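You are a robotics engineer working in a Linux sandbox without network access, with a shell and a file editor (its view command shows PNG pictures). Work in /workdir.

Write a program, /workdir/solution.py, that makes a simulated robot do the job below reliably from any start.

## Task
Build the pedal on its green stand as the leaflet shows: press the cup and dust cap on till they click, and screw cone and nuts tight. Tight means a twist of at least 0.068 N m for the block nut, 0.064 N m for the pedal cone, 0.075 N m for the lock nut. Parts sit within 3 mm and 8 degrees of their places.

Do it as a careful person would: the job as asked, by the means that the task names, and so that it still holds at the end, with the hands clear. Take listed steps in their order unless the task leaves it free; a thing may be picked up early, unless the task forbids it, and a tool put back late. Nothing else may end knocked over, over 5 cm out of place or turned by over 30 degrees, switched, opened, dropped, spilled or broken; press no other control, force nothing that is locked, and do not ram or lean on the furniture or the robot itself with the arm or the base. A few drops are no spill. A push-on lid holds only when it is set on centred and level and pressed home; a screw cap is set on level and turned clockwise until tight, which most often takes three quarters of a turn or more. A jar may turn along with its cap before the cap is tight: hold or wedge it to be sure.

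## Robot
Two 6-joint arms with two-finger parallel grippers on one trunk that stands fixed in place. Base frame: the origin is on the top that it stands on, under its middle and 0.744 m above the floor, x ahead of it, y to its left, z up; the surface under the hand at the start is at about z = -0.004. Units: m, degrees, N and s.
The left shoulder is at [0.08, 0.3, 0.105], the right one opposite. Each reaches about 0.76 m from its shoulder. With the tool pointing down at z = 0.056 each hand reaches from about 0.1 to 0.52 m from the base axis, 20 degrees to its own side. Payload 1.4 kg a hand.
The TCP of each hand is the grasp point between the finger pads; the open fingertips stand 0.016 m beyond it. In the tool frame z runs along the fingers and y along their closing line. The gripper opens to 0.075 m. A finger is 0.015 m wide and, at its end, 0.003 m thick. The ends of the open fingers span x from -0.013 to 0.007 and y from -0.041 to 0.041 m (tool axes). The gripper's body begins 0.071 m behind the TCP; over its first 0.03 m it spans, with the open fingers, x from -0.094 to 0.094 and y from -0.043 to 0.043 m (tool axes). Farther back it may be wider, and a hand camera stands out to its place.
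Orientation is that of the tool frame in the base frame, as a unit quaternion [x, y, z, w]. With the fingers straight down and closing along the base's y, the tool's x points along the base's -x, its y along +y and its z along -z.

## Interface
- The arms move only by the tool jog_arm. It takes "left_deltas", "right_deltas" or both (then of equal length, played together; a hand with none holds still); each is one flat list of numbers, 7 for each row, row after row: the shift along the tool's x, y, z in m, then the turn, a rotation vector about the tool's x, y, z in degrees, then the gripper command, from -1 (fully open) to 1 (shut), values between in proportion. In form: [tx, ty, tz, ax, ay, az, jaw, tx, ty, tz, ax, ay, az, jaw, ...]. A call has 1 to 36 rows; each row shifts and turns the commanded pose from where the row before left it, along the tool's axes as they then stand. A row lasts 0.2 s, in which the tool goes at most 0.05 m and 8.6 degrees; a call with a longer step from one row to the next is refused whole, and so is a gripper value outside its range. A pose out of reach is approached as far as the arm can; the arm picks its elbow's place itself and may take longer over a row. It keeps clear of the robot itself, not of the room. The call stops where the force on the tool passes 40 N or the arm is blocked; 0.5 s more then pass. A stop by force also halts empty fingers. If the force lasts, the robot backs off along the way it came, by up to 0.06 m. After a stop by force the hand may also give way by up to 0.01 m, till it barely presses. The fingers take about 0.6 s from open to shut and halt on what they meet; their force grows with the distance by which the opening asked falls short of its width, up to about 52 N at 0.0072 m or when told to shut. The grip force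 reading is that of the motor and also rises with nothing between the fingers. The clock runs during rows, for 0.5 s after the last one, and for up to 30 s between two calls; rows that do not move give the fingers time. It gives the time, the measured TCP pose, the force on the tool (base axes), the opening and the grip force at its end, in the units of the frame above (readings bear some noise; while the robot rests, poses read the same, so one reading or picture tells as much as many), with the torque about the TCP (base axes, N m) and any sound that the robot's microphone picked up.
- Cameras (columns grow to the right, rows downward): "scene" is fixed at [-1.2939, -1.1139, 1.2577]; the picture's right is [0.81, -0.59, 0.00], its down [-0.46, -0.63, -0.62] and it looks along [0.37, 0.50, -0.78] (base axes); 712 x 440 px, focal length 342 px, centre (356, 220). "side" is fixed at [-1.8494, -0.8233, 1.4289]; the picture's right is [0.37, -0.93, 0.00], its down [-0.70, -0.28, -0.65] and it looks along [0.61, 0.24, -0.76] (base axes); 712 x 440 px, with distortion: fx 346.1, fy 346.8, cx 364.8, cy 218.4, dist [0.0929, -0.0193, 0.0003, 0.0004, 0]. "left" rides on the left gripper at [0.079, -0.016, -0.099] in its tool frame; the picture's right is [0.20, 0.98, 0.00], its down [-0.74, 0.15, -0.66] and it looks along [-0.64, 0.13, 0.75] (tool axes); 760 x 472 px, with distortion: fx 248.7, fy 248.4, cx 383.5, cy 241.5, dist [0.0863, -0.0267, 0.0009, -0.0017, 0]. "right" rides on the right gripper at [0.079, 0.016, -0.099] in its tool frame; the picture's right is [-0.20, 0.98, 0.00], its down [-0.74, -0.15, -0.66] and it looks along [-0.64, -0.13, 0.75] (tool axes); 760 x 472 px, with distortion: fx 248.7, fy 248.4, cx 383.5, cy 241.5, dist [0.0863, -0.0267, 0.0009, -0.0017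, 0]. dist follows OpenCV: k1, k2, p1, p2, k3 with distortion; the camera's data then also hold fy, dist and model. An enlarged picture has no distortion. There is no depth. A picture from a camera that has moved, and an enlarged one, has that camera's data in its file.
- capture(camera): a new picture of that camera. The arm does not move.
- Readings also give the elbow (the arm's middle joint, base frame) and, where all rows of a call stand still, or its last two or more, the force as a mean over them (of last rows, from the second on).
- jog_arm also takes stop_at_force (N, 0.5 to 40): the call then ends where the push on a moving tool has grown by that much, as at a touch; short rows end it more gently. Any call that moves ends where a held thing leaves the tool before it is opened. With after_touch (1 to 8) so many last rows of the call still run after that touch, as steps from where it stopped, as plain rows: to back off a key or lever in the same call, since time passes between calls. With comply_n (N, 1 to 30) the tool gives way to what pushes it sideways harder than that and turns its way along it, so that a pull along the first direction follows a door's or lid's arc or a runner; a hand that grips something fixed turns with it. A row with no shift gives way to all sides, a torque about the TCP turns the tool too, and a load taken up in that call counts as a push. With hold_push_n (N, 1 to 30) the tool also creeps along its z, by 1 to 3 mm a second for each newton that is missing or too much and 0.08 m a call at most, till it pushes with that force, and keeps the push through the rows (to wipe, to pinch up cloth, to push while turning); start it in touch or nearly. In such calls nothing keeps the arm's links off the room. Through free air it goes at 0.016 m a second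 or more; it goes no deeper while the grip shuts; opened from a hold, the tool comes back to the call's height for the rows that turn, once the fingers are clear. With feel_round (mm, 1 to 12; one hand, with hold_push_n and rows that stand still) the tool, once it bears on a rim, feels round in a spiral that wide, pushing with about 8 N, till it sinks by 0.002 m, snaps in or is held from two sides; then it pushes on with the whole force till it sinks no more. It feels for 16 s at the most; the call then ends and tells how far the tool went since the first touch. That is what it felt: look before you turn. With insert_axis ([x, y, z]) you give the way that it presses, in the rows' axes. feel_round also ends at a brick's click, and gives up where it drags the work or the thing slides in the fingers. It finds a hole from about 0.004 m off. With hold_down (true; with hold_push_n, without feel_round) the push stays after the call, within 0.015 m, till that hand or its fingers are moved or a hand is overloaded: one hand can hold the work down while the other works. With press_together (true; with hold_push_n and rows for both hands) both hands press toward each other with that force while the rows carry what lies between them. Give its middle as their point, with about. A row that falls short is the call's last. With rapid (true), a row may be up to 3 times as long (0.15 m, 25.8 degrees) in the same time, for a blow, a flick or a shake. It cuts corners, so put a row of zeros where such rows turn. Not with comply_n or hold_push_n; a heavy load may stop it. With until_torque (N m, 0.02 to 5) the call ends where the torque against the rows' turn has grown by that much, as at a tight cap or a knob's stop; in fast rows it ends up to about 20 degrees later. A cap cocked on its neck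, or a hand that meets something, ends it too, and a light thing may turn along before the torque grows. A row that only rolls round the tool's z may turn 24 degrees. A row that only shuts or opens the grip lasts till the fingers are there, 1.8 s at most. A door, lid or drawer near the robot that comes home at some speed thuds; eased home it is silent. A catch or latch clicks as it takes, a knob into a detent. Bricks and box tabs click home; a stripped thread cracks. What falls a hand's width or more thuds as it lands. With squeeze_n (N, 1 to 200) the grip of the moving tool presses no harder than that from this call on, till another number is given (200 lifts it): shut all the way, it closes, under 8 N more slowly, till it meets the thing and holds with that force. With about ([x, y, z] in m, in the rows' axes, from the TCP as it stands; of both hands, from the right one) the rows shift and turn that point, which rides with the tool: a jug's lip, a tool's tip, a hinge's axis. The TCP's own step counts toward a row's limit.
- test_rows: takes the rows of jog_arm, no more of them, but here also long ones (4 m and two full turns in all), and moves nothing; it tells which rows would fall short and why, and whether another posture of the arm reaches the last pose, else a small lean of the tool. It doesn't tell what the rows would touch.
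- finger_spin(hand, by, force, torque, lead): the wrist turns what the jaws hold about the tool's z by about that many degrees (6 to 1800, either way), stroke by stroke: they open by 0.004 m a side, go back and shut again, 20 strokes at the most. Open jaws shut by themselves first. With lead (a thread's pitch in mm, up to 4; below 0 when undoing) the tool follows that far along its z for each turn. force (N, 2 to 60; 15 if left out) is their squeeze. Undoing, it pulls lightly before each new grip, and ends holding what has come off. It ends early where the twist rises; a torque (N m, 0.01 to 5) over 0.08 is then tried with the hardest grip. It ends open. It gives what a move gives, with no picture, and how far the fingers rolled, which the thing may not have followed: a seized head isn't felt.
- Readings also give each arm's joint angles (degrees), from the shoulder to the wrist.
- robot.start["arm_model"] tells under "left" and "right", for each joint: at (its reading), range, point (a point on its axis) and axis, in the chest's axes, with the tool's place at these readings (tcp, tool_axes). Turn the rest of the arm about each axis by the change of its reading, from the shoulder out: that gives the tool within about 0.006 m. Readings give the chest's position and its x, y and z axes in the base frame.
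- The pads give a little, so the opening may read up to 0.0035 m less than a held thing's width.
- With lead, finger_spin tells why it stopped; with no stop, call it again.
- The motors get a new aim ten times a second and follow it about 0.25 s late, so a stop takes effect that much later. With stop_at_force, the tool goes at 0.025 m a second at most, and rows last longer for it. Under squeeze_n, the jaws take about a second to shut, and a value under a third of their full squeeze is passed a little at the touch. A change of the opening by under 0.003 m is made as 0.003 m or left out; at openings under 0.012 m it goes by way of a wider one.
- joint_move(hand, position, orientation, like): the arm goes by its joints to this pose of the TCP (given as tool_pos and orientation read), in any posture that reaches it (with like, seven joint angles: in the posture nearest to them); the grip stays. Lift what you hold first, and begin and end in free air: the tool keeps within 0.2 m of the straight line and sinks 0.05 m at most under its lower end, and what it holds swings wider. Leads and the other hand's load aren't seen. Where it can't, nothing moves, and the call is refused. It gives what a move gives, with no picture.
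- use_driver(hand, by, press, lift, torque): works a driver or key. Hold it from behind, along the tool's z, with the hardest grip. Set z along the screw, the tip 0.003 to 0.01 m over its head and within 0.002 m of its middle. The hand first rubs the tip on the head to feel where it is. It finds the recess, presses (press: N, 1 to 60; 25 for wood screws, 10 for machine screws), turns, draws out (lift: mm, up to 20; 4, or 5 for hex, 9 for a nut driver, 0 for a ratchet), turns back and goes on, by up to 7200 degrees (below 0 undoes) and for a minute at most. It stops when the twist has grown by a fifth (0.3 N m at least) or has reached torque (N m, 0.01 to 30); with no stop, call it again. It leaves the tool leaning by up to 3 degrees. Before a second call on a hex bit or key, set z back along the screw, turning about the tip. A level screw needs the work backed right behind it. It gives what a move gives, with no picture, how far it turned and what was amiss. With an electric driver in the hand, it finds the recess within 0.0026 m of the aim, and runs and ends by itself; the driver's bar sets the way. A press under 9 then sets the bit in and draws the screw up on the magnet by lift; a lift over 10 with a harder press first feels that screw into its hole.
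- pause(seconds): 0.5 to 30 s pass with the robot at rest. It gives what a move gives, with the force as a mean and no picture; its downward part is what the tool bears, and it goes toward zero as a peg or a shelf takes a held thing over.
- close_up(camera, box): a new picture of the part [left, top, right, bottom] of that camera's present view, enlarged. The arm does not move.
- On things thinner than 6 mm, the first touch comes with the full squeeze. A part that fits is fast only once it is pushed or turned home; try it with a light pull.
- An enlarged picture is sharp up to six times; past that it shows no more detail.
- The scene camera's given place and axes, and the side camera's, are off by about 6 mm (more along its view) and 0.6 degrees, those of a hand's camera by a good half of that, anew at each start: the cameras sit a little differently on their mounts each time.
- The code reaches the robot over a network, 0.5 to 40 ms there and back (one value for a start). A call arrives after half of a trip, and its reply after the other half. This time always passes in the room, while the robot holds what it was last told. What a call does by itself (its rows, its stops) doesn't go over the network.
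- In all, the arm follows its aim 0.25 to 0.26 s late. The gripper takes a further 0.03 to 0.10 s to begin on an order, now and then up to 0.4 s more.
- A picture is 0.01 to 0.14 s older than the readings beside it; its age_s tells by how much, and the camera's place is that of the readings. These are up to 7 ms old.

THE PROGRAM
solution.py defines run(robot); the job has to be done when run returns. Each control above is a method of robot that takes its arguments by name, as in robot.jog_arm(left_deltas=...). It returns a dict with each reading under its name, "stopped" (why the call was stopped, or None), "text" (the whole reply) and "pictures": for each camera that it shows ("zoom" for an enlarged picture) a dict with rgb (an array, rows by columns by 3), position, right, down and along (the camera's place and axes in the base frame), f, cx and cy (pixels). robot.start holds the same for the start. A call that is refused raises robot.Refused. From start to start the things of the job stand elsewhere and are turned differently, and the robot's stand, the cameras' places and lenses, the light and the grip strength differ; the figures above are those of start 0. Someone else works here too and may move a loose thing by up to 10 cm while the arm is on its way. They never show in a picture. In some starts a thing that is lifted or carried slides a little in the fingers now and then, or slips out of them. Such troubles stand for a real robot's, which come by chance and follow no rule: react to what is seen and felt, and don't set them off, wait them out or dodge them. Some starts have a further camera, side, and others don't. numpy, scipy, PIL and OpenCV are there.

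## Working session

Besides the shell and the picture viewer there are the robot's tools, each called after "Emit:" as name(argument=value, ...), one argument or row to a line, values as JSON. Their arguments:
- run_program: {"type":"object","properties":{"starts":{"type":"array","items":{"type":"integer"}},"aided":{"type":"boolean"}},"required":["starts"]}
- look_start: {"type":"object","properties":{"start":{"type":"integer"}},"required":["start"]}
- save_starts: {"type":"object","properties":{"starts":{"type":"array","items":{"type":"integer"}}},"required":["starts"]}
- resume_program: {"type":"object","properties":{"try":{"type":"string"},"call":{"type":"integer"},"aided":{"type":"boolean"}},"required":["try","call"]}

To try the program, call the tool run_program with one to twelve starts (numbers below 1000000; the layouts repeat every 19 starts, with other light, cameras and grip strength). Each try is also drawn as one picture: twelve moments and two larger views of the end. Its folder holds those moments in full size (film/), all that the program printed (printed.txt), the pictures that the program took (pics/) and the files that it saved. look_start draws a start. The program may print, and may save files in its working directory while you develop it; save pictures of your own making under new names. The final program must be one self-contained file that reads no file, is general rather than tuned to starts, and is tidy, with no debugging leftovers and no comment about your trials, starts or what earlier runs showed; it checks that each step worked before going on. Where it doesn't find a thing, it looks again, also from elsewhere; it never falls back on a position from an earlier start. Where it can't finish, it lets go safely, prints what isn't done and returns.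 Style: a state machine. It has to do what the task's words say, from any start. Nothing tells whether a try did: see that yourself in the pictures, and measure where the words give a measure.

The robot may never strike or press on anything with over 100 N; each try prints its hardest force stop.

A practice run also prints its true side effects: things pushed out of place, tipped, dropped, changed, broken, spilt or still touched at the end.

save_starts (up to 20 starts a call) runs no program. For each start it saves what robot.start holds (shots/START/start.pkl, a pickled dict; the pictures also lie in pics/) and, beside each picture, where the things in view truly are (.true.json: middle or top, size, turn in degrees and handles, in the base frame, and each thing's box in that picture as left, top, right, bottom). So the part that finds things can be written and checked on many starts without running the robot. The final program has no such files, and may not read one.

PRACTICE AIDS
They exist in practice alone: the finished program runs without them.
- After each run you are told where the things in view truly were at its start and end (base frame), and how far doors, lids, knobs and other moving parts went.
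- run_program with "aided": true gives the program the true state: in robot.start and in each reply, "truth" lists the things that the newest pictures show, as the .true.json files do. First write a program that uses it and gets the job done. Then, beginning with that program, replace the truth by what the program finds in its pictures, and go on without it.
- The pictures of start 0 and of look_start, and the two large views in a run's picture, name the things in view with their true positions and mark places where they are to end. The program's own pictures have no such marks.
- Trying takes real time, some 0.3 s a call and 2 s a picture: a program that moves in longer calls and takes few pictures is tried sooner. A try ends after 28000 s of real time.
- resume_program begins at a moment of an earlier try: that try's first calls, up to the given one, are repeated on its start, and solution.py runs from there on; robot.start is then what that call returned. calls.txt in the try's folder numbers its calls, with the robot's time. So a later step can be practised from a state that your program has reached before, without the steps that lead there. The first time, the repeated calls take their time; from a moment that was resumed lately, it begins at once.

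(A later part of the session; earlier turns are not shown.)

```bash
cd /workdir/dev; cat > show.py <<'E'
import numpy as np, cv2
from PIL import Image
def mont(ims,out='/workdir/pics/m.png',cols=2,sc=1.0,flip=True,labels=None):
    ims=[np.ascontiguousarray(m[::-1,::-1]) if flip else m.copy() for m in ims]
    if sc!=1: ims=[cv2.resize(m,None,fx=sc,fy=sc,interpolation=cv2.INTER_AREA if sc<1 else cv2.INTER_CUBIC) for m in ims]
    h=max(m.shape[0] for m in ims); w=max(m.shape[1] for m in ims); cols=min(cols,len(ims))
    W=np.zeros((h*((len(ims)+cols-1)//cols),w*cols,3),np.uint8)
    for i,m in enumerate(ims):
        if labels: cv2.putText(m,str(labels[i]),(3,14),0,0.45,(0,0,0),3); cv2.putText(m,str(labels[i]),(3,14),0,0.45,(255,255,0),1)
        W[(i//cols)*h:(i//cols)*h+m.shape[0],(i%cols)*w:(i%cols)*w+m.shape[1]]=m
    Image.fromarray(W).save(out)
E
python3 -c "
import pickle
from show import *
L=pickle.load(open('../runs/005_start4/log.pkl','rb'))['log']
f=L[-1]['pics']
mont([f[0]['rgb'],f[1]['rgb'],L[2]['pics'][0]['rgb'],L[2]['pics'][1]['rgb']])
print([ (l['r']['left_gripper_width'],l['r']['left_grip_force']) for l in L[:4]])
"
```

```text
[(0.0749, 0.2), (0.038, 0.1), (0.0151, 0.0), (0.0, 46.0)]
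```

View /workdir/pics/m.png

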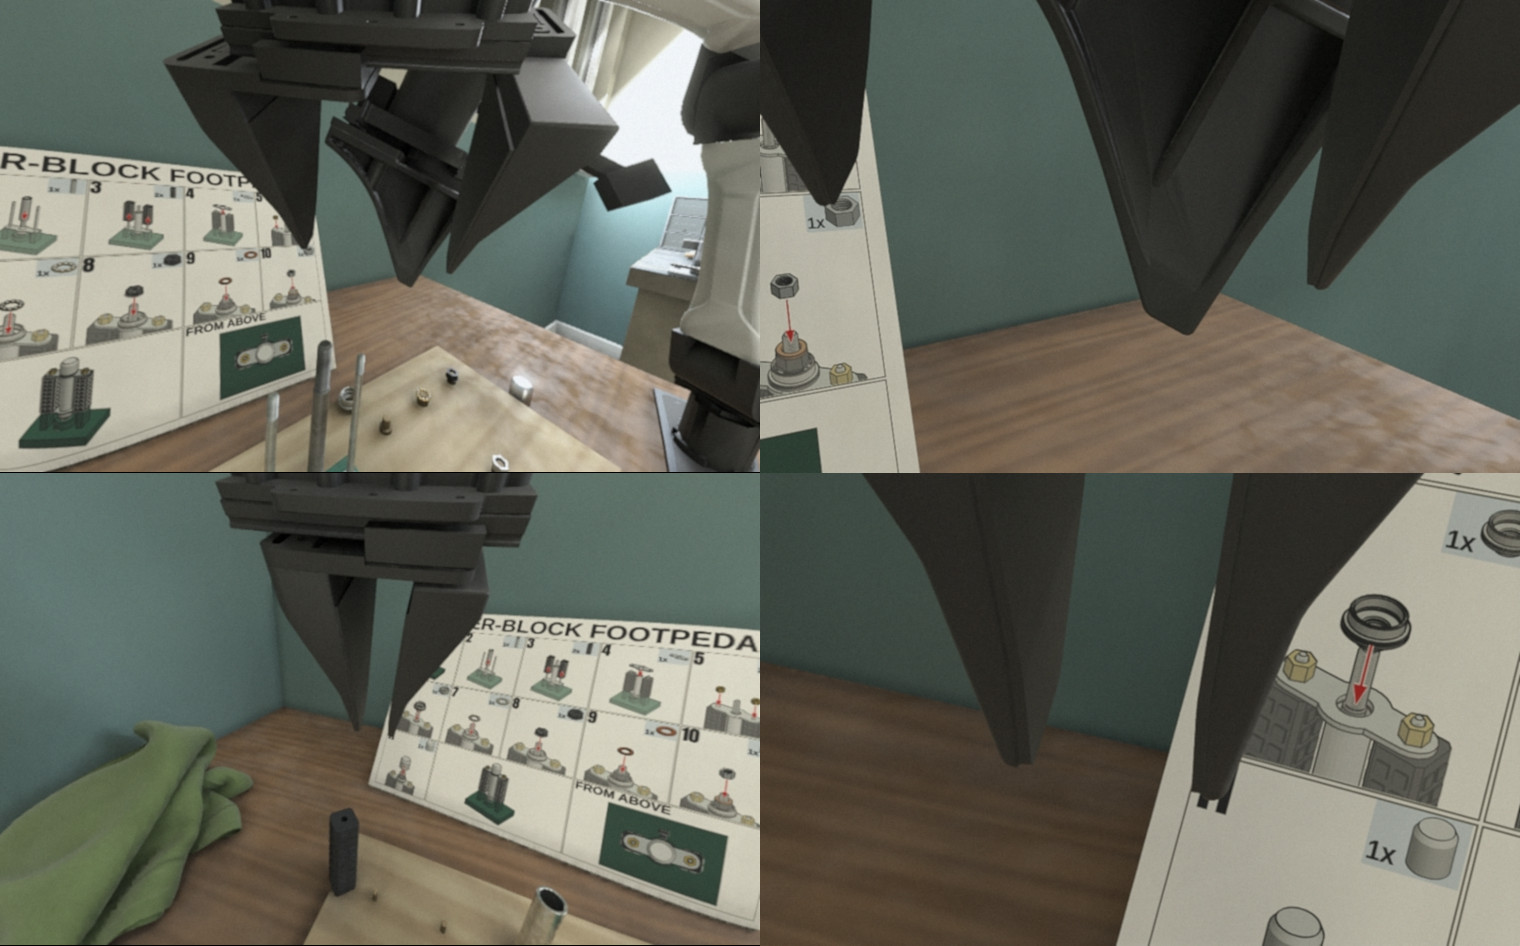

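```bash
cd /workdir/dev; python3 -c "
import pickle
from show import *
ims=[]
for s in (4,6):
  L=pickle.load(open(f'../runs/005_start{s}/log.pkl','rb'))['log']
  V=[l for l in L if l['tag']=='view']
  for i in (0,11,14,24 if s==4 else 23): ims+=[p['rgb'] for p in V[i]['pics'][:2]]
mont(ims,cols=4,sc=0.5)
"
```

```text
(no output)
```

View /workdir/pics/m.png

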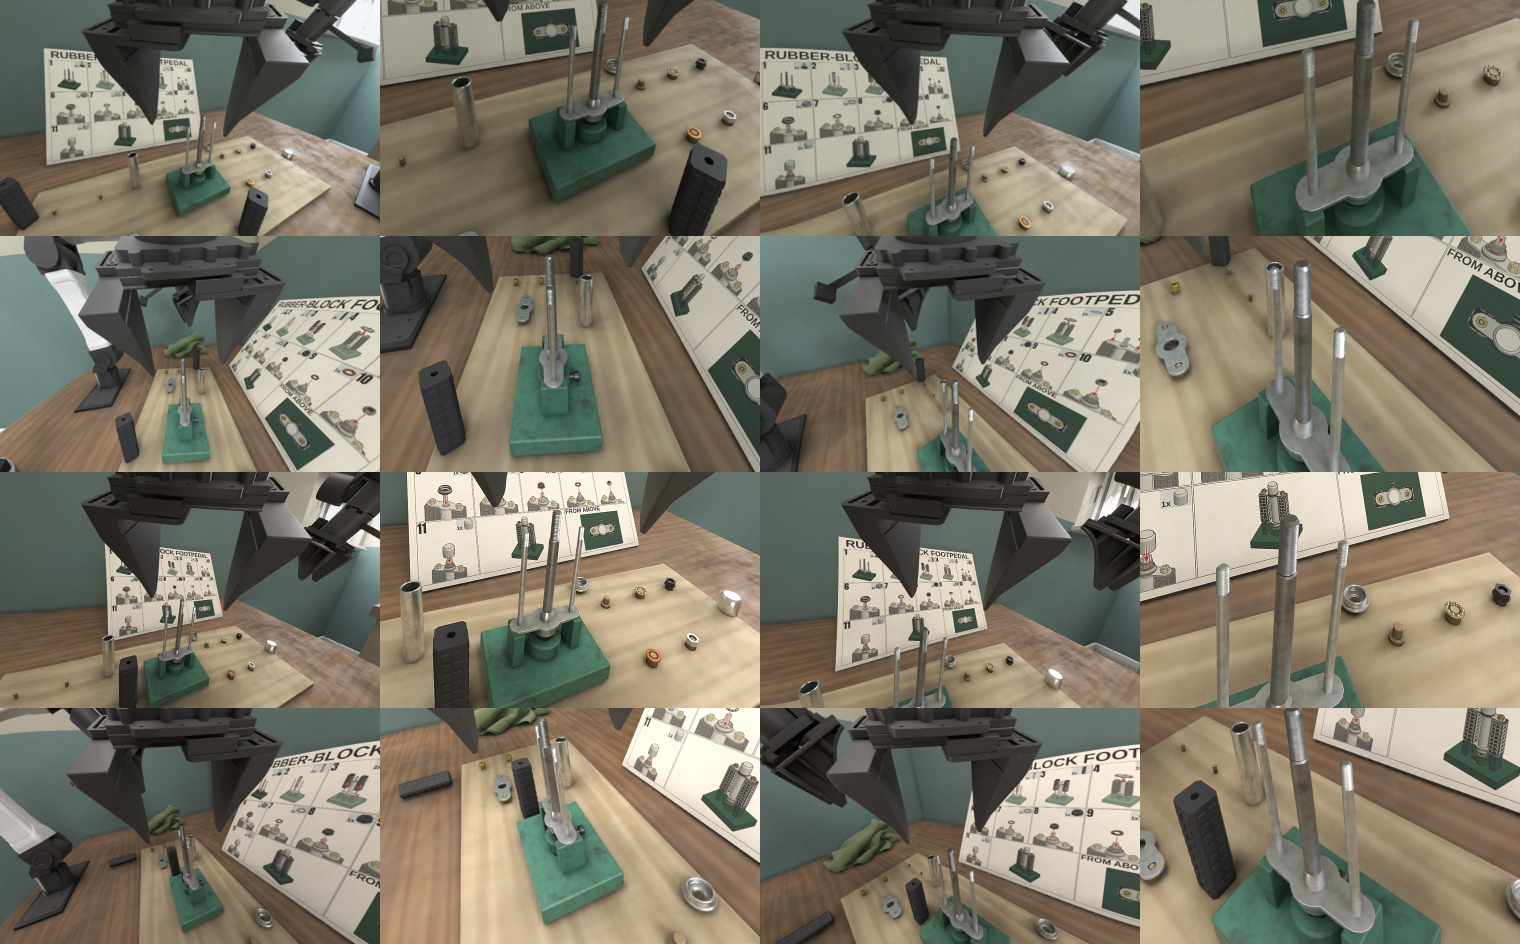

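```bash
mkdir -p /workdir/src; cd /workdir/src; cat > a_geom.py <<'E'
import cv2
import numpy as np
from scipy.spatial import ConvexHull
from scipy.spatial.transform import Rotation

MM = 1e-3
DEG = np.pi / 180
EX, EY, EZ = np.eye(3)


# ---------------------------------------------------------------- geometry

def unit(v):
    v = np.asarray(v, float)
    return v / np.maximum(np.linalg.norm(v, axis=-1, keepdims=True), 1e-12)


def norm(v):
    return float(np.linalg.norm(v))


def wrap(angle, period=2 * np.pi):
    return (angle + period / 2) % period - period / 2


def heading(v):
    return float(np.arctan2(v[1], v[0]))


def level(azimuth):
    return np.array([np.cos(azimuth), np.sin(azimuth), 0.0])


def rotation(vector):
    return cv2.Rodrigues(np.asarray(vector, float))[0]


def rotation_vector(matrix):
    return Rotation.from_matrix(matrix).as_rotvec()


def skew(v):
    return np.array([[0, -v[2], v[1]], [v[2], 0, -v[0]], [-v[1], v[0], 0]], float)


def pose(position=(0, 0, 0), axes=None):
    result = np.eye(4)
    result[:3, 3] = position
    if axes is not None:
        result[:3, :3] = axes
    return result


def inverse(frame):
    return pose(-frame[:3, :3].T @ frame[:3, 3], frame[:3, :3].T)


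def apply(frame, points):
    return np.asarray(points, float) @ frame[:3, :3].T + frame[:3, 3]


def shifted(frame, by):
    return pose(by) @ frame


def turned(frame, vector, about):
    turn = rotation(vector)
    return pose(about - turn @ about, turn) @ frame


def nudged(frame, twist):
    """The frame after a shift and a turn about its own origin, both in the outer axes."""
    return pose(frame[:3, 3] + twist[:3], rotation(twist[3:]) @ frame[:3, :3])


def difference(frame, reference):
    """The twist that nudges reference onto frame."""
    return np.r_[frame[:3, 3] - reference[:3, 3], rotation_vector(frame[:3, :3] @ reference[:3, :3].T)]


def lever(arm):
    """Maps the twist of a body at one point to its twist at the point that lies arm from there."""
    result = np.eye(6)
    result[:3, 3:] = -skew(arm)
    return result


def spread(shift, turn):
    return np.diag(np.r_[np.broadcast_to(shift, 3), np.broadcast_to(turn, 3)] ** 2.0)


def hand_axes(azimuth, tilt):
    """Fingers that lean by tilt from straight down toward azimuth and close along a level line."""
    return rotation(EZ * azimuth) @ rotation(-EY * tilt) @ np.diag([-1.0, 1.0, -1.0])
E
cat > b_shape.py <<'E'
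from a_geom import *


# ---------------------------------------------------------------- shapes

class Shape:
    """A solid made of convex pieces, with the edges by which it is known in a picture. Sizes in mm."""

    def __init__(self, step):
        self.step = step
        self.points = np.zeros((0, 3))
        self.tangents = np.zeros((0, 3))
        self.cones = []
        self.hulls = []
        self.corners = np.zeros((0, 3))

    def _edge(self, points, tangents):
        self.points = np.vstack([self.points, points * MM])
        self.tangents = np.vstack([self.tangents, np.broadcast_to(unit(tangents), points.shape)])
        return self

    def _fractions(self, length, least=1):
        count = max(least, round(length / self.step))
        return (np.arange(count) + 0.5) / count

    def line(self, start, end):
        start, end = np.array(start, float), np.array(end, float)
        return self._edge(start + self._fractions(norm(end - start))[:, None] * (end - start), end - start)

    def ring(self, radius, z, x=0.0):
        angle = 2 * np.pi * self._fractions(2 * np.pi * radius, 12)
        c, s = np.cos(angle), np.sin(angle)
        return self._edge(np.c_[x + radius * c, radius * s, z + 0 * c], np.c_[-s, c, 0 * c])

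    def solid(self, corners):
        corners = np.array(corners, float) * MM
        self.hulls.append(np.unique(ConvexHull(corners).equations.round(7), axis=0))
        self.corners = np.vstack([self.corners, corners])
        return self

    def lathe(self, profile, x=0.0, smooth=()):
        """A round body from (radius, z) pairs, bottom up; at the pairs numbered in smooth no edge shows."""
        angle = np.arange(16) * np.pi / 8
        for i, (radius, z) in enumerate(profile):
            if i not in smooth:
                self.ring(radius, z, x)
        for (r0, z0), (r1, z1) in zip(profile, profile[1:]):
            if z1 > z0:
                self.cones.append((x, r0, z0, r1, z1))
                self.solid([(x + r * np.cos(a), r * np.sin(a), z) for r, z in ((r0, z0), (r1, z1)) for a in angle])
        return self

    def prism(self, polygon, low, high, upright_edges=True):
        for a, b in zip(polygon, np.roll(polygon, 1, axis=0)):
            self.line((*a, low), (*b, low)).line((*a, high), (*b, high))
            if upright_edges:
                self.line((*a, low), (*a, high))
        return self.solid([(*p, z) for p in polygon for z in (low, high)])

    def edges(self, eye):
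        """Points and tangents of the fixed edges and of the round sides' outline as seen from eye."""
        points, tangents = [self.points], [self.tangents]
        for x, r0, z0, r1, z1 in self.cones:
            to_eye = eye / MM - (x, 0, z0)
            cosine = (r0 + (r1 - r0) * to_eye[2] / (z1 - z0)) / max(norm(to_eye[:2]), 1e-6)
            if abs(cosine) < 1:
                along = self._fractions(np.hypot(r1 - r0, z1 - z0))[:, None]
                for sign in (-1, 1):
                    out = level(heading(to_eye) + sign * np.arccos(cosine))
                    start, end = r0 * out + (x, 0, z0), r1 * out + (x, 0, z1)
                    points.append((start + along * (end - start)) * MM)
                    tangents.append(np.tile(unit(end - start), (len(along), 1)))
        return np.vstack(points), np.vstack(tangents)

    def hides(self, points, eye, margin):
        """Which of the points this solid, grown by margin, hides from eye."""
        hidden = np.zeros(len(points), bool)
        for hull in self.hulls:
            near = points @ hull[:, :3].T + hull[:, 3] - margin
            rise = hull[:, :3] @ eye + hull[:, 3] - margin - near
            rise[np.abs(rise) < 1e-12] = 1e-12
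            crossing = -near / rise
            enter = np.where(rise < 0, crossing, 0.0).max(axis=1, initial=0.0)
            leave = np.where(rise > 0, crossing, 1.0).min(axis=1, initial=1.0)
            hidden |= enter < leave
        return hidden

    def gap(self, points):
        """A lower bound of the distance between the points and this solid."""
        return min((points @ hull[:, :3].T + hull[:, 3]).max(axis=1).min() for hull in self.hulls)


def rectangle(half_x, half_y, x=0.0):
    return np.array([(x + half_x, half_y), (x - half_x, half_y), (x - half_x, -half_y), (x + half_x, -half_y)])


def hexagon(flats):
    return np.array([level(a)[:2] for a in (np.arange(6) + 0.5) * np.pi / 3]) * flats / np.sqrt(3)


def stadium(half_span, radius):
    arc = np.array([level(a)[:2] for a in np.linspace(-np.pi / 2, np.pi / 2, 13)]) * radius + (half_span, 0)
    return np.vstack([arc, -arc])


def visible_edges(bodies, eye, blockers=()):
    """Edge points and tangents of bodies, a list of (shape, pose), that neither they nor the blockers hide."""
    points, tangents = [], []
    for shape, frame in bodies:
        p, t = shape.edges(apply(inverse(frame), eye))
        points.append(apply(frame, p))
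        tangents.append(t @ frame[:3, :3].T)
    points, tangents = np.vstack(points), np.vstack(tangents)
    for group, margin in ((bodies, -0.08 * MM), (blockers, 0.4 * MM)):
        for shape, frame in group:
            back = inverse(frame)
            shown = ~shape.hides(apply(back, points), apply(back, eye), margin)
            points, tangents = points[shown], tangents[shown]
    return points, tangents


def placed(bodies, frame):
    return [(shape, frame @ own) for shape, own in bodies]
E
cat > d_view.py <<'E'
from b_shape import *


# ---------------------------------------------------------------- pictures

class View:
    """One picture, with the pose of its camera and the bodies that stand in its way."""
    BINS = 12

    def __init__(self, picture, frame, blockers=()):
        self.rgb = picture["rgb"]
        self.frame = frame
        self.blockers = list(blockers)
        self.focal = np.array([picture["f"], picture.get("fy", picture["f"])], float)
        self.centre = np.array([picture["cx"], picture["cy"]], float) - 0.5
        self.dist = np.array(picture.get("dist", np.zeros(5)), float)
        self.size = np.array(self.rgb.shape[1::-1])
        r, g, b = cv2.split(np.log(cv2.GaussianBlur(self.rgb.astype(np.float32), (0, 0), 0.9) + 25))
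        self.tone = cv2.merge([(r + g + b) / 3, 1.2 * (r - b), 1.2 * (g - (r + b) / 2)])
        self.slope_u = cv2.Sobel(self.tone, cv2.CV_32F, 1, 0, scale=1 / 8)
        self.slope_v = cv2.Sobel(self.tone, cv2.CV_32F, 0, 1, scale=1 / 8)
        strength = np.sqrt((self.slope_u[::4, ::4] ** 2 + self.slope_v[::4, ::4] ** 2).sum(axis=2))
        self.faint = max(0.012, 2.5 * float(np.percentile(strength, 40)))
        self._maps = {}

    @property
    def eye(self):
        return self.frame[:3, 3]

    def project(self, points):
        local = apply(inverse(self.frame), np.atleast_2d(points))
        x, y = (local[:, :2] / np.maximum(local[:, 2:], 1e-3)).T
        k1, k2, p1, p2, _ = self.dist
        r2 = np.minimum(x * x + y * y, 3.2)
        radial = 1 + k1 * r2 + k2 * r2 * r2
        bent = np.c_[x * radial + 2 * p1 * x * y + p2 * (r2 + 2 * x * x),
                     y * radial + 2 * p2 * x * y + p1 * (r2 + 2 * y * y)]
        return np.where((r2 < 3.2)[:, None], bent, np.c_[x, y]) * self.focal + self.centre

    def rays(self, pixels):
        seen = ((np.atleast_2d(pixels) - self.centre) / self.focal).reshape(-1, 1, 2)
        flat = cv2.undistortPoints(seen, np.eye(3), self.dist).reshape(-1, 2)
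        return unit(np.c_[flat, np.ones(len(flat))]) @ self.frame[:3, :3].T

    def inside(self, pixels, border=3):
        return ((pixels > border) & (pixels < self.size - 1 - border)).all(axis=1)

    def sample(self, image, pixels):
        return cv2.remap(image, pixels.astype(np.float32), None, cv2.INTER_LINEAR, borderMode=cv2.BORDER_REPLICATE)

    def trace(self, points, tangents):
        """Where edge points show, and the edges' normals there."""
        pixels = self.project(points)
        along = unit(self.project(points + 0.1 * MM * tangents) - pixels)
        return pixels, np.c_[-along[:, 1], along[:, 0]]

    def outline(self, bodies):
        points, tangents = visible_edges(bodies, self.eye, self.blockers)
        keep = self.inside(self.project(points))
        return points[keep], tangents[keep]

    def nearest_edges(self, pixels, normals, reach):
        """For each point, how far along its normal the likeliest edge lies, and how clear it is (0 to 1)."""
        steps = np.arange(-np.ceil(reach) - 1, np.ceil(reach) + 2)
        grid = pixels[:, None] + steps[None, :, None] * normals[:, None]
        su, sv = self.sample(self.slope_u, grid), self.sample(self.slope_v, grid)
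        nu, nv = normals[:, 0, None, None], normals[:, 1, None, None]
        across = ((su * nu + sv * nv) ** 2).sum(axis=2)
        along = ((sv * nu - su * nv) ** 2).sum(axis=2)
        clear = (across / (across + 6 * along + self.faint ** 2))[:, 1:-1]
        height = np.sqrt(across)
        before, here, after = height[:, :-2], height[:, 1:-1], height[:, 2:]
        peak = (here >= before) & (here > after)
        offset = steps[1:-1] + np.where(peak, 0.5 * (before - after) / np.minimum(before - 2 * here + after, -1e-9), 0)
        best = np.argmax(peak * clear * here ** 0.3 * np.exp(-0.7 * (offset / reach) ** 2), axis=1)
        rows = np.arange(len(pixels))
        return offset[rows, best], (peak * clear)[rows, best]

    def edge_maps(self, cell):
        """For each edge direction, how clearly such an edge shows near each cell of the picture."""
        if cell not in self._maps:
            uu, vv, uv = ((a * b).sum(axis=2) for a, b in ((self.slope_u, self.slope_u), (self.slope_v, self.slope_v),
                                                           (self.slope_u, self.slope_v)))
            maps = []
            for angle in np.arange(self.BINS) * np.pi / self.BINS:
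                c, s = float(np.cos(angle)), float(np.sin(angle))
                across = c * c * uu + s * s * vv + 2 * c * s * uv
                clear = across / (across + 6 * (uu + vv - across) + 3 * self.faint ** 2)
                clear = cv2.dilate(cv2.blur(clear, (3, 3)), np.ones((cell + 1 | 1,) * 2, np.uint8))
                maps.append(cv2.GaussianBlur(clear, (0, 0), cell / 2)[::cell, ::cell])
            self._maps[cell] = np.array(maps)
        return self._maps[cell]

    def slide(self, bodies, reach, cell, count=1):
        """The best (score, shift in pixels) pairs for the bodies' outline slid over the picture."""
        points, tangents = self.outline(bodies)
        if len(points) < 10:
            return []
        keep = np.linspace(0, len(points) - 1, min(len(points), 220)).astype(int)
        pixels, normals = self.trace(points[keep], tangents[keep])
        span = int(np.ceil(reach / cell))
        maps = np.pad(self.edge_maps(cell), ((0, 0), (span, span + 1), (span, span + 1)), constant_values=0.1)
        bins = np.round(np.arctan2(normals[:, 1], normals[:, 0]) * self.BINS / np.pi).astype(int) % self.BINS
        weights = np.bincount(bins // 2, minlength=self.BINS)[bins // 2] ** -0.5
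        total = np.zeros((2 * span + 1,) * 2, np.float32)
        for (u, v), k, weight in zip(np.round(pixels / cell).astype(int), bins, weights / weights.sum()):
            total += np.float32(weight) * maps[k, v:v + 2 * span + 1, u:u + 2 * span + 1]
        rows, columns = np.nonzero(total >= cv2.dilate(total, np.ones((5, 5), np.uint8)))
        order = np.argsort(-total[rows, columns])[:count]
        return [(float(total[rows[i], columns[i]]), cell * np.array([columns[i] - span, rows[i] - span])) for i in order]


class Fit:
    """A pose found in pictures: score is the share of the outline that shows, info what the pictures tell of it."""

    def __init__(self, frame, score=0.0, info=None):
        self.frame, self.score = frame, score
        self.info = np.zeros((6, 6)) if info is None else info


def fit_edges(views, bodies, frame, covariance, expected=None, reaches=(8, 5, 3, 2)):
    """Moves the bodies' frame until their outline lies on the pictures' edges; covariance is that of expected."""
    expected = frame if expected is None else expected
    prior = np.linalg.inv(covariance + 1e-14 * np.eye(6))
    info, hits = np.zeros((6, 6)), []
    for reach in reaches:
        back = inverse(frame)
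        outlines = [(view, *view.outline(placed(bodies, frame))) for view in views]
        outlines = [(view, apply(back, p), t @ frame[:3, :3]) for view, p, t in outlines if len(p) >= 6]
        if not outlines:
            return Fit(frame)
        for _ in range(2):
            rows, offsets, clears = [], [], []
            for view, own_points, own_tangents in outlines:
                points = apply(frame, own_points)
                pixels, normals = view.trace(points, own_tangents @ frame[:3, :3].T)
                offset, clear = view.nearest_edges(pixels, normals, reach)
                pull = np.stack([((view.project(points + 1e-5 * axis) - pixels) * normals).sum(axis=1) * 1e5
                                 for axis in np.eye(3)], axis=1)
                rows.append(np.c_[pull, np.cross(points - frame[:3, 3], pull)])
                offsets.append(offset)
                clears.append(clear)
            rows, offset, clear = np.vstack(rows), np.concatenate(offsets), np.concatenate(clears)
            drift, step = difference(frame, expected), np.zeros(6)
            trust = min(1.0, 60 / len(offset)) / 0.6 ** 2
            for width in (reach, 0.6 * reach, 0.4 * reach):
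                weight = trust * clear ** 2 / (1 + ((offset - rows @ step) / width) ** 2) ** 2
                info = rows.T @ (rows * weight[:, None])
                step = np.linalg.solve(info + prior, rows.T @ (weight * offset) - prior @ drift)
            hits = clear * np.exp(-0.5 * ((offset - rows @ step) / 1.5) ** 2)
            frame = nudged(frame, step)
    return Fit(frame, float(np.mean(hits)), info)


def swung(view, frame, anchor, shift):
    """The frame turned about the camera so that the point anchor shows shift pixels farther on."""
    before, after = unit(anchor - view.eye), view.rays(view.project(anchor) + shift)[0]
    axis = np.cross(before, after)
    return turned(frame, unit(axis) * np.arcsin(min(1.0, norm(axis))), view.eye)
E
cd ../dev; cat > common.py <<'E'
import sys,pickle,time; sys.path.insert(0,'/workdir/src')
from d_view import *
from show import mont
np.set_printoptions(precision=2,suppress=True,linewidth=170)
def camframe(p):
    R=Rotation.from_matrix(np.c_[p['right'],p['down'],p['along']]).as_matrix(); return pose(p['position'],R)
def draw(view,bodies,im=None,col=(255,0,0),sc=1):
    im=(view.rgb.copy() if sc==1 else cv2.resize(view.rgb,None,fx=sc,fy=sc,interpolation=cv2.INTER_CUBIC)) if im is None else im
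    p,t=view.outline(bodies)
    if len(p):
        for u,v in (view.project(p)+0.5)*sc-0.5: cv2.circle(im,(int(round(u*16)),int(round(v*16))),14,col,-1,cv2.LINE_AA,4)
    return im
def truthpose(t):
    return pose([*t['centre'][:2],t['foot_top_z'][0]],rotation(EZ*t['yaw']*DEG))
E
cat > fitstand.py <<'E'
from common import *
D=dict(bh=20,px=27,pw=5,py=12,pz=56,pt=2.5,rx=26,rr=2.5,rz=150,sr=5,sz=137,tr=4,tz=165,er=9,cr=14,bx=55,by=40)
def stand(D):
    s=Shape(3).prism(rectangle(D['bx'],D['by']),0,D['bh'])
    z0=D['pz']-D['pt']
    for x in(-1,1):
        s.prism(rectangle(D['pw'],D['py'],x*D['px']),D['bh'],z0)
    s.step=2
    for x in(-1,1):
        s.lathe([(D['rr'],D['pz']),(D['rr'],D['rz']-1.5),(1,D['rz'])],x*D['rx'],smooth=(1,))
    s.prism(stadium(D['rx'],D['er']),z0,D['pz'],False).lathe([(D['cr'],z0),(D['cr'],D['pz'])])
    s.lathe([(17,D['bh']),(17,36)],smooth=(1,))
    s.lathe([(D['sr'],D['pz']+10),(D['sr'],D['sz']),(D['tr'],D['sz']+1),(D['tr'],D['tz']-2),(2,D['tz'])],smooth=(0,2,3))
    return s
def find(view,bodies,S):
    best=None
    anchor=apply(S,[0,0,.09]); c=[]
    for roll in (-6,-3,0,3,6):
        F=turned(S,unit(anchor-view.eye)*roll*DEG,anchor)
        for sc,sh in view.slide(placed(bodies,F),view.focal[0]*0.17,max(2,int(view.focal[0]/120)),2): c.append((sc,swung(view,F,anchor,sh)))
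    c.sort(key=lambda x:-x[0])
    L=lever(S[:3,3]-view.eye); cov=L@spread(0.015,5*DEG)@L.T
    return max((fit_edges([view],bodies,F,cov,S,(12,8,5,3,2)) for _,F in c[:3]),key=lambda f:f.score)
if __name__=='__main__':
    B=[(stand(D),np.eye(4))]; out=[]; ims=[]
    for s in (4,6):
        d=pickle.load(open(f'../runs/005_start{s}/log.pkl','rb')); S=truthpose([t for t in d['truth'] if t['name']=='pedal stand'][0])
        for i,l in enumerate(d['log']):
            if l['tag']!='view': continue
            t=time.time(); p=l['pics'][1]; v=View(p,camframe(p)); f=find(v,B,S)
            C=S@inverse(f.frame)@v.frame; e=difference(C,v.frame)
            print(s,i,l['hand'],'%.2f'%f.score,e[:3]/MM,e[3:]/DEG,'%.2fs'%(time.time()-t))
            out.append((s,i,f.frame,f.score)); ims.append(draw(v,placed(B,f.frame)))
    pickle.dump(out,open('standfits.pkl','wb')); mont([ims[i] for i in(0,12,26,40)])
E
python3 fitstand.py
```

```text
4 4 left 0.49 [ 2.12 -1.34 -2.72] [4.42 0.81 2.55] 0.17s
4 5 left 0.50 [12.14 -0.04 -3.07] [4.5  0.54 1.45] 0.15s
4 6 left 0.60 [-3.18  2.44  1.81] [4.65 1.08 1.7 ] 0.15s
4 7 left 0.49 [ 3.26 -2.42 -3.99] [4.27 1.34 2.98] 0.15s
4 8 left 0.49 [ 0.61 -0.52 -1.16] [4.45 0.12 1.87] 0.15s
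4 9 left 0.54 [-1.09 -2.29  0.87] [4.43 2.26 2.01] 0.15s
4 10 left 0.53 [ 9.61 -0.86 -3.77] [ 4.53 -0.61  1.76] 0.15s
4 11 left 0.51 [ 1.16 -0.47 -5.38] [ 4.12 -0.1   1.83] 0.15s
4 12 left 0.50 [ 2.61  0.57 -0.6 ] [4.66 0.59 2.64] 0.15s
4 13 left 0.50 [ 5.18 -2.96 -6.48] [4.25 1.06 1.81] 0.15s
4 14 left 0.51 [11.86  1.89 -9.69] [ 4.26 -0.94  0.66] 0.15s
4 15 left 0.51 [ 1.36 -1.07 -6.66] [ 4.25 -0.23  1.84] 0.15s
4 16 left 0.50 [ 1.94 -0.26 -5.82] [4.22 0.   1.7 ] 0.15s
4 69 right 0.56 [-3.89 -2.34  4.65] [-1.9  -3.32  1.31] 0.16s
4 70 right 0.64 [ 0.6  -3.32  4.62] [-0.89 -3.72  1.82] 0.15s
4 71 right 0.53 [-5.18  1.32  2.3 ] [-1.7  -2.19  0.79] 0.16s
4 72 right 0.56 [-2.5  -0.71  2.36] [-1.92 -3.39  0.72] 0.16s
4 73 right 0.57 [-5.82 -1.28  3.98] [-1.45 -3.4   2.07] 0.16s
4 74 right 0.51 [-4.37  1.8   2.06] [-1.89 -3.47  1.32] 0.16s
4 75 right 0.60 [-0.19 -0.35  4.33] [-2.33 -2.96  1.8 ] 0.15s
4 76 right 0.53 [-2.78 -0.36  4.02] [-1.67 -3.24  1.2 ] 0.15s
4 77 right 0.53 [-7.34 -2.06  1.23] [-1.91 -3.21  1.07] 0.16s
4 78 right 0.54 [-0.89  1.38  6.5 ] [-1.74 -3.23  0.93] 0.15s
4 79 right 0.52 [-7.68  0.1  -3.93] [-1.61 -2.93  1.73] 0.15s
4 80 right 0.55 [-4.9   0.25 -2.11] [-1.29 -3.85  1.45] 0.15s
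4 81 right 0.54 [-3.33  0.9   2.  ] [-1.83 -3.35  1.57] 0.16s
6 4 left 0.57 [ -5.04 -12.76   4.64] [-2.79 -3.32 -1.51] 0.16s
6 5 left 0.57 [ -7.2  -13.58   9.58] [-4.14 -1.35 -1.89] 0.15s
6 6 left 0.58 [ -7.23 -10.37   0.23] [-1.94 -5.91 -1.41] 0.15s
6 7 left 0.57 [-9.25 -9.88 -1.36] [-3.65 -5.97 -1.62] 0.15s
6 8 left 0.57 [ -8.24 -14.    -1.56] [-3.06 -3.55 -1.4 ] 0.16s
6 9 left 0.55 [-5.23 -6.78 -0.94] [-1.52 -5.71 -1.57] 0.15s
6 10 left 0.61 [ -9.65 -16.34   4.47] [-4.29 -1.9  -1.73] 0.15s
6 11 left 0.62 [-10.13 -11.95  -5.86] [-3.53 -5.59 -2.07] 0.14s
6 12 left 0.57 [ -9.76 -15.53   3.34] [-3.13 -4.06 -0.91] 0.15s
6 13 left 0.58 [ -6.56 -11.15   3.88] [-2.72 -4.44 -1.9 ] 0.16s
6 14 left 0.57 [-12.99 -13.18   3.33] [-4.51 -2.83 -2.04] 0.15s
6 15 left 0.60 [-10.59 -12.82  -7.15] [-3.36 -5.74 -2.13] 0.14s
6 16 left 0.57 [ -9.52 -13.5   -3.21] [-3.18 -5.01 -1.6 ] 0.15s
6 69 right 0.55 [-7.63 -2.89  1.07] [-0.24  2.64 -3.31] 0.15s
6 70 right 0.59 [-5.37 -2.89 -0.62] [-0.47  2.42 -2.67] 0.15s
6 71 right 0.55 [-4.72  1.49 -1.74] [ 0.52  2.55 -3.86] 0.16s
6 72 right 0.52 [-5.93 -1.37 -1.82] [ 0.08  2.94 -2.05] 0.16s
6 73 right 0.55 [-10.01  -1.57   1.54] [-0.37  1.85 -3.86] 0.16s
6 74 right 0.53 [-5.36 -1.78 -1.44] [-0.63  2.68 -2.97] 0.16s
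6 75 right 0.55 [-5.99 -1.07  0.99] [-0.05  2.37 -2.78] 0.16s
6 76 right 0.52 [-6.48 -2.74 -2.79] [ 0.27  2.09 -3.1 ] 0.16s
6 77 right 0.53 [-6.68 -0.14 -0.62] [-0.03  2.68 -2.57] 0.15s
6 78 right 0.53 [-7.87 -4.59 -1.  ] [-0.11  2.28 -3.23] 0.15s
6 79 right 0.51 [-5.93 -2.5  -3.84] [ 0.14  2.05 -2.82] 0.15s
6 80 right 0.52 [-6.73 -2.28 -3.92] [-0.07  2.02 -2.88] 0.16s
```

View /workdir/pics/m.png

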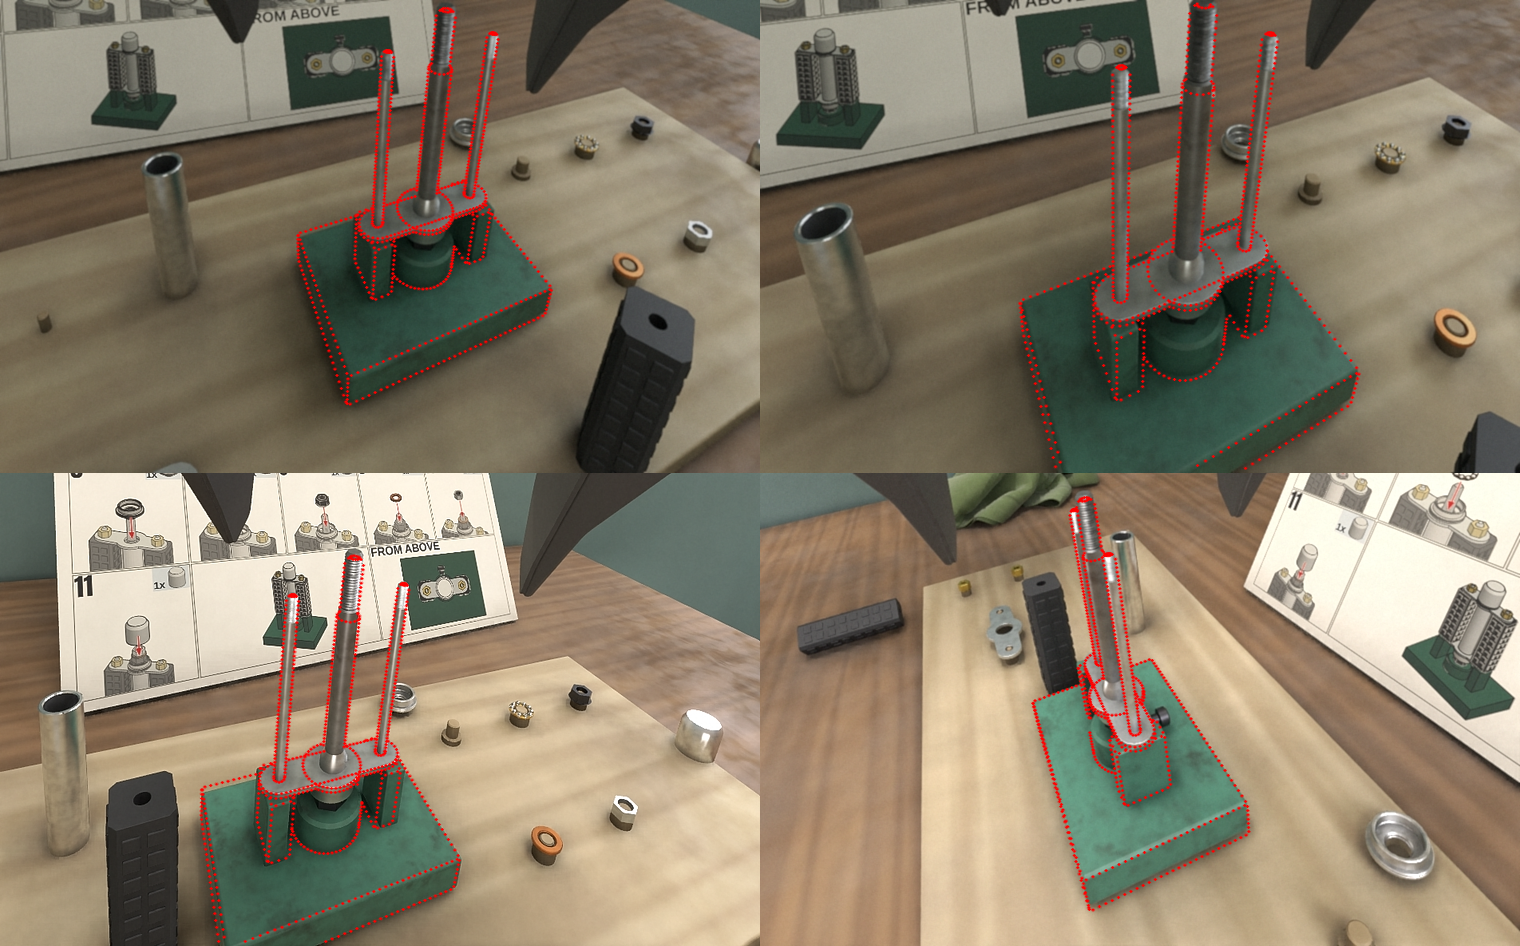

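```bash
cd /workdir/dev; cat > bundle.py <<'E'
from common import *
def bundle(make,D,free,obs,iters=(5,4,3,3,2,2,2,2),cov=None,verbose=True):
    """obs: list of [views, frame]; make(D)->bodies"""
    D=dict(D)
    for reach in iters:
        B=make(D); Bs=[]
        for k in free:
            Bs.append([(e,make({**D,k:D[k]+e})) for e in(0.003,-0.003)])
        H=np.eye(len(free))*1.0; g=np.zeros(len(free)); keep=[]; sc=[]
        def alle(B,eye):
            E=[s.edges(apply(inverse(f),eye)) for s,f in B]
            return np.vstack([apply(f,e[0]) for e,(s,f) in zip(E,B)]),np.vstack([e[1]@f[:3,:3].T for e,(s,f) in zip(E,B)])
        for views,F in obs:
            JA=[];JB=[];O=[];W=[]
            for v in views:
                eye=apply(inverse(F),v.eye); P,T=alle(B,eye)
                m=np.ones(len(P),bool)
                for s,f in B: m&=~s.hides(apply(inverse(f),P),apply(inverse(f),eye),-0.08*MM)
                Pw=apply(F,P)
                for s,f in v.blockers: m&=~s.hides(apply(inverse(f),Pw),apply(inverse(f),v.eye),0.5*MM)
                m&=v.inside(v.project(Pw))
                if m.sum()<5: continue
                Pw=Pw[m]; px,n=v.trace(Pw,T[m]@F[:3,:3].T); off,cl=v.nearest_edges(px,n,reach)
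                pull=np.stack([((v.project(Pw+1e-5*a)-px)*n).sum(1)*1e5 for a in np.eye(3)],1)
                cols=[]
                for alt in Bs:
                    for e,B2 in alt:
                        P2=alle(B2,eye)[0]
                        if len(P2)==len(P): cols.append((((P2-P)[m]@F[:3,:3].T)*pull).sum(1)/e); break
                    else: cols.append(np.zeros(m.sum()))
                JA.append(np.c_[pull,np.cross(Pw-F[:3,3],pull)]); JB.append(np.array(cols).T); O.append(off); W.append(cl**2/(1+(off/(0.5*reach))**2)**2)
                sc.append(np.mean(cl*np.exp(-.5*(off/1.5)**2)))
            if not JA: keep.append(None); continue
            A=np.vstack(JA);Bm=np.vstack(JB);o=np.concatenate(O);w=np.concatenate(W)
            AA=np.linalg.inv(A.T@(A*w[:,None])+(np.eye(6)*10 if cov is None else np.linalg.inv(cov))); AB=A.T@(Bm*w[:,None]); Ao=A.T@(w*o)
            H+=Bm.T@(Bm*w[:,None])-AB.T@AA@AB; g+=Bm.T@(w*o)-AB.T@AA@Ao; keep.append((AA,AB,Ao))
        d=np.linalg.solve(H,g)
        for k,x in zip(free,d): D[k]+=x
        for o,kk in zip(obs,keep):
            if kk: o[1]=nudged(o[1],kk[0]@(kk[2]-kk[1]@d))
    if verbose: print('score %.3f'%np.mean(sc),' '.join('%s=%.2f'%(k,D[k]) for k in free))
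    return D
E
cat > b1.py <<'E'
from fitstand import *
from bundle import bundle
fits=pickle.load(open('standfits.pkl','rb')); logs={s:pickle.load(open(f'../runs/005_start{s}/log.pkl','rb'))['log'] for s in(4,6)}
obs=[]
for s,i,F,sc in fits[::2]:
    ps=logs[s][i]['pics']; fr=camframe(ps[1])
    print(np.abs(difference(camframe(ps[2]),fr)/[MM,MM,MM,DEG,DEG,DEG]).round(2),end='') if i<8 else 0
    obs.append([[View(ps[1],fr)],F])
mk=lambda D:[(stand(D),np.eye(4))]
for _ in range(2): D=bundle(mk,D,[k for k in D if k not in('bx',)],obs)
mont([draw(obs[i][0][0],placed(mk(D),obs[i][1]),sc=2)[:,300:1060] for i in(6,19)])
E
python3 b1.py
```

```text
[0. 0. 0. 0. 0. 0.][0.   0.   0.   0.   0.   0.01][0.1  0.1  0.   0.   0.   0.01][0.1  0.   0.   0.   0.01 0.02]score 0.641 bh=17.35 px=29.05 pw=4.90 py=11.71 pz=54.59 pt=2.06 rx=26.12 rr=2.48 rz=147.97 sr=4.45 sz=135.62 tr=3.89 tz=162.77 er=9.29 cr=14.17 by=39.88
score 0.653 bh=16.12 px=29.02 pw=4.89 py=11.68 pz=53.32 pt=2.07 rx=26.11 rr=2.48 rz=146.53 sr=4.45 sz=136.26 tr=3.88 tz=161.13 er=9.27 cr=14.16 by=39.87
```

View /workdir/pics/m.png

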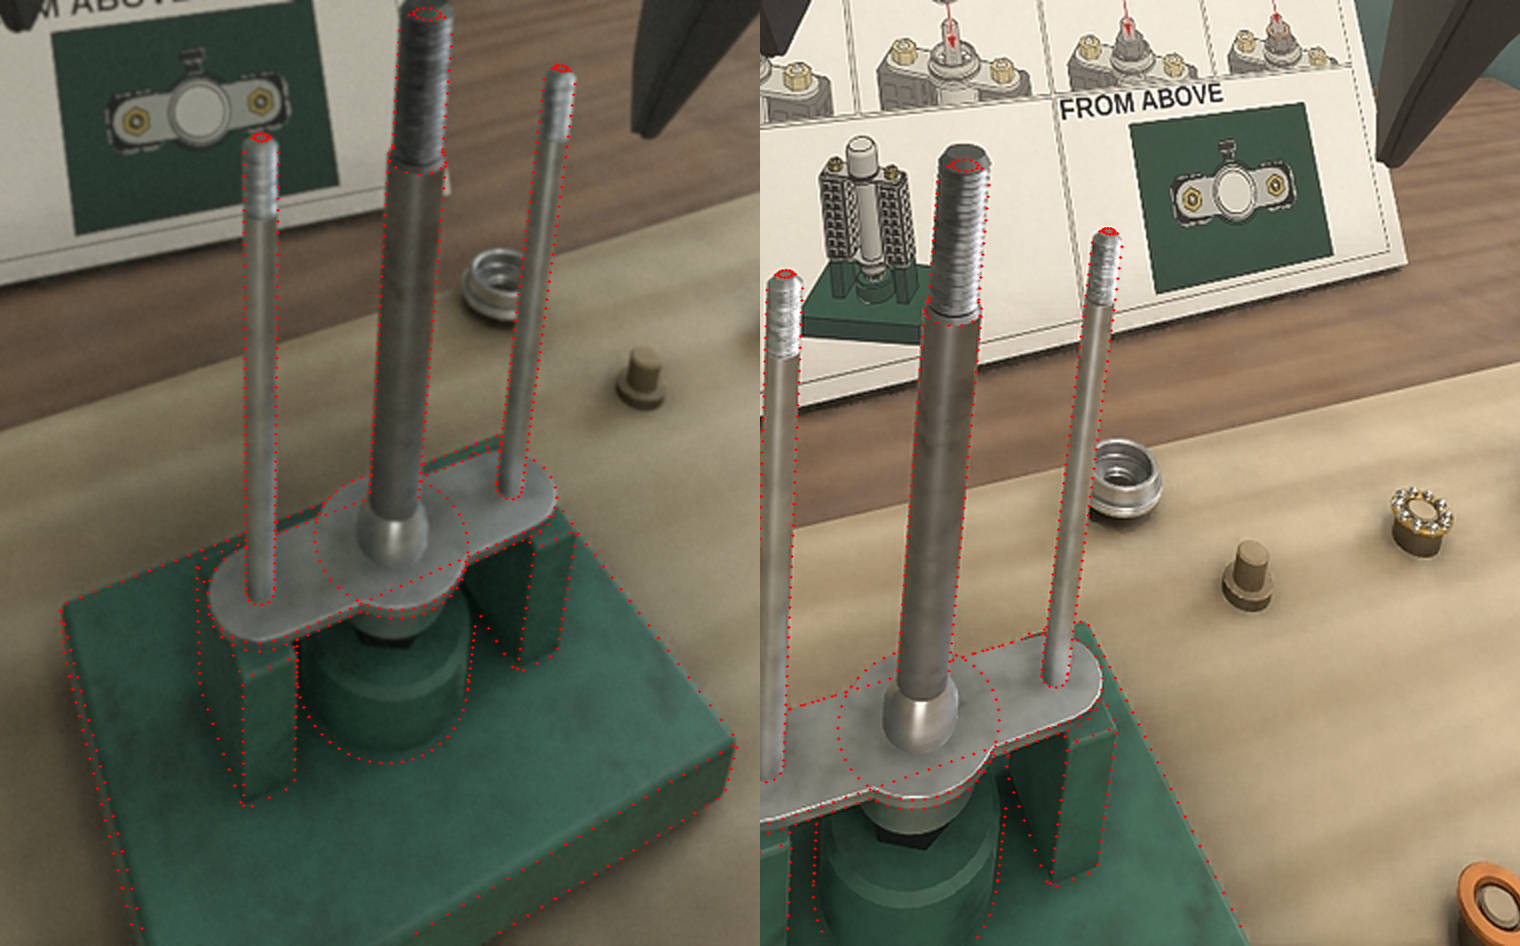

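```bash
cd /workdir/src; python3 - <<'E'
s=open('b_shape.py').read()
s=s.replace('''    def ring(self, radius, z, x=0.0):
        angle = 2 * np.pi * self._fractions(2 * np.pi * radius, 12)
''','''    def ring(self, radius, z, x=0.0, start=0.0, sweep=2 * np.pi):
        angle = start + sweep * self._fractions(sweep * radius, round(2 * sweep))
''')
open('b_shape.py','w').write(s)
E
cd ../dev; cat > b1.py <<'E'
from common import *
from bundle import bundle
D=dict(b0=0.3,bh=16.5,px=29,pw=4.9,py=11.7,ph=51,pz=54,pt=2.3,rx=26,rr=2.5,rz=147.5,sr=4.5,sz=137,tr=3.9,tz=165,er=9.2,cr=14,bx=54.8,by=39.8,br=15,bz=32,rc=1.3,rt=1.2,sc=2,st=2.5,rth=137,rtr=2.4)
def plate(s,D,z0,z1):
    k=np.arcsin(D['er']/D['cr'])
    for z in(z0,z1):
        for sg in(-1,1):
            s.ring(D['er'],z,sg*D['rx'],-sg*np.pi/2,np.pi).ring(D['cr'],z,0,k+(sg<0)*np.pi,np.pi-2*k)
            for y in(-D['er'],D['er']): s.line((sg*D['cr']*np.cos(k),y,z),(sg*D['rx'],y,z))
    return s.solid([(*p,z) for p in stadium(D['rx'],D['er']) for z in(z0,z1)]).lathe([(D['cr'],z0),(D['cr'],z1)],smooth=(0,1))
def stand(D):
    s=Shape(2).prism(rectangle(D['bx'],D['by']),D['b0'],D['bh'])
    for x in(-1,1):
        s.prism(rectangle(D['pw'],D['py'],x*D['px']),D['bh'],D['ph'])
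    s.step=1
    for x in(-1,1):
        s.lathe([(D['rr'],D['pz']),(D['rr'],D['rth']),(D['rtr'],D['rth']+.5),(D['rtr'],D['rz']-D['rc']),(D['rt'],D['rz'])],x*D['rx'],smooth=(2,3))
    plate(s,D,D['pz']-D['pt'],D['pz'])
    s.lathe([(D['br'],D['bh']),(D['br'],D['bz'])])
    s.lathe([(D['sr'],D['pz']+10),(D['sr'],D['sz']),(D['tr'],D['sz']+1),(D['tr'],D['tz']-D['sc']),(D['st'],D['tz'])],smooth=(0,2,3))
    return s
if __name__=='__main__':
  fits=pickle.load(open('standfits.pkl','rb')); logs={s:pickle.load(open(f'../runs/005_start{s}/log.pkl','rb'))['log'] for s in(4,6)}
  obs=[]
  mk=lambda D:[(stand(D),np.eye(4))]
  for s,i,F,sc in fits[::2]:
    ps=logs[s][i]['pics']; vs=[View(p,camframe(p)) for p in ps[1:]]
    F=fit_edges(vs[:1],mk(D),F@pose([0,0,.003]),spread(.02,.1),reaches=(10,8,5,3)).frame
    obs.append([vs,F])
  D=bundle(mk,D,[k for k in D if k not in('rx','tz')],obs,(10,8,6,5,4,3))
  for _ in range(2): D=bundle(mk,D,[k for k in D if k not in('rx','tz')],obs)
  mont([draw(obs[i][0][j],placed(mk(D),obs[i][1]),sc=1) for i in(6,19) for j in(0,1)])
E
python3 b1.py
```

```text
score 0.716 b0=2.49 bh=18.73 px=28.93 pw=4.88 py=11.65 ph=52.59 pz=55.48 pt=0.22 rr=2.47 rz=148.01 sr=4.50 sz=138.06 tr=3.90 er=9.24 cr=14.20 bx=54.70 by=39.66 br=15.84 bz=34.03 rc=1.24 rt=1.45 sc=1.49 st=2.91 rth=137.65 rtr=2.49
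score 0.701 b0=2.51 bh=18.62 px=28.92 pw=4.90 py=11.68 ph=52.59 pz=55.51 pt=0.02 rr=2.48 rz=148.01 sr=4.50 sz=138.06 tr=3.90 er=9.18 cr=14.18 bx=54.73 by=39.67 br=15.93 bz=34.14 rc=1.25 rt=1.46 sc=1.51 st=2.91 rth=137.64 rtr=2.50
score 0.701 b0=2.51 bh=18.61 px=28.92 pw=4.90 py=11.69 ph=52.59 pz=55.50 pt=0.02 rr=2.48 rz=148.01 sr=4.50 sz=138.06 tr=3.90 er=9.18 cr=14.18 bx=54.73 by=39.67 br=15.94 bz=34.15 rc=1.25 rt=1.46 sc=1.51 st=2.91 rth=137.64 rtr=2.50
```

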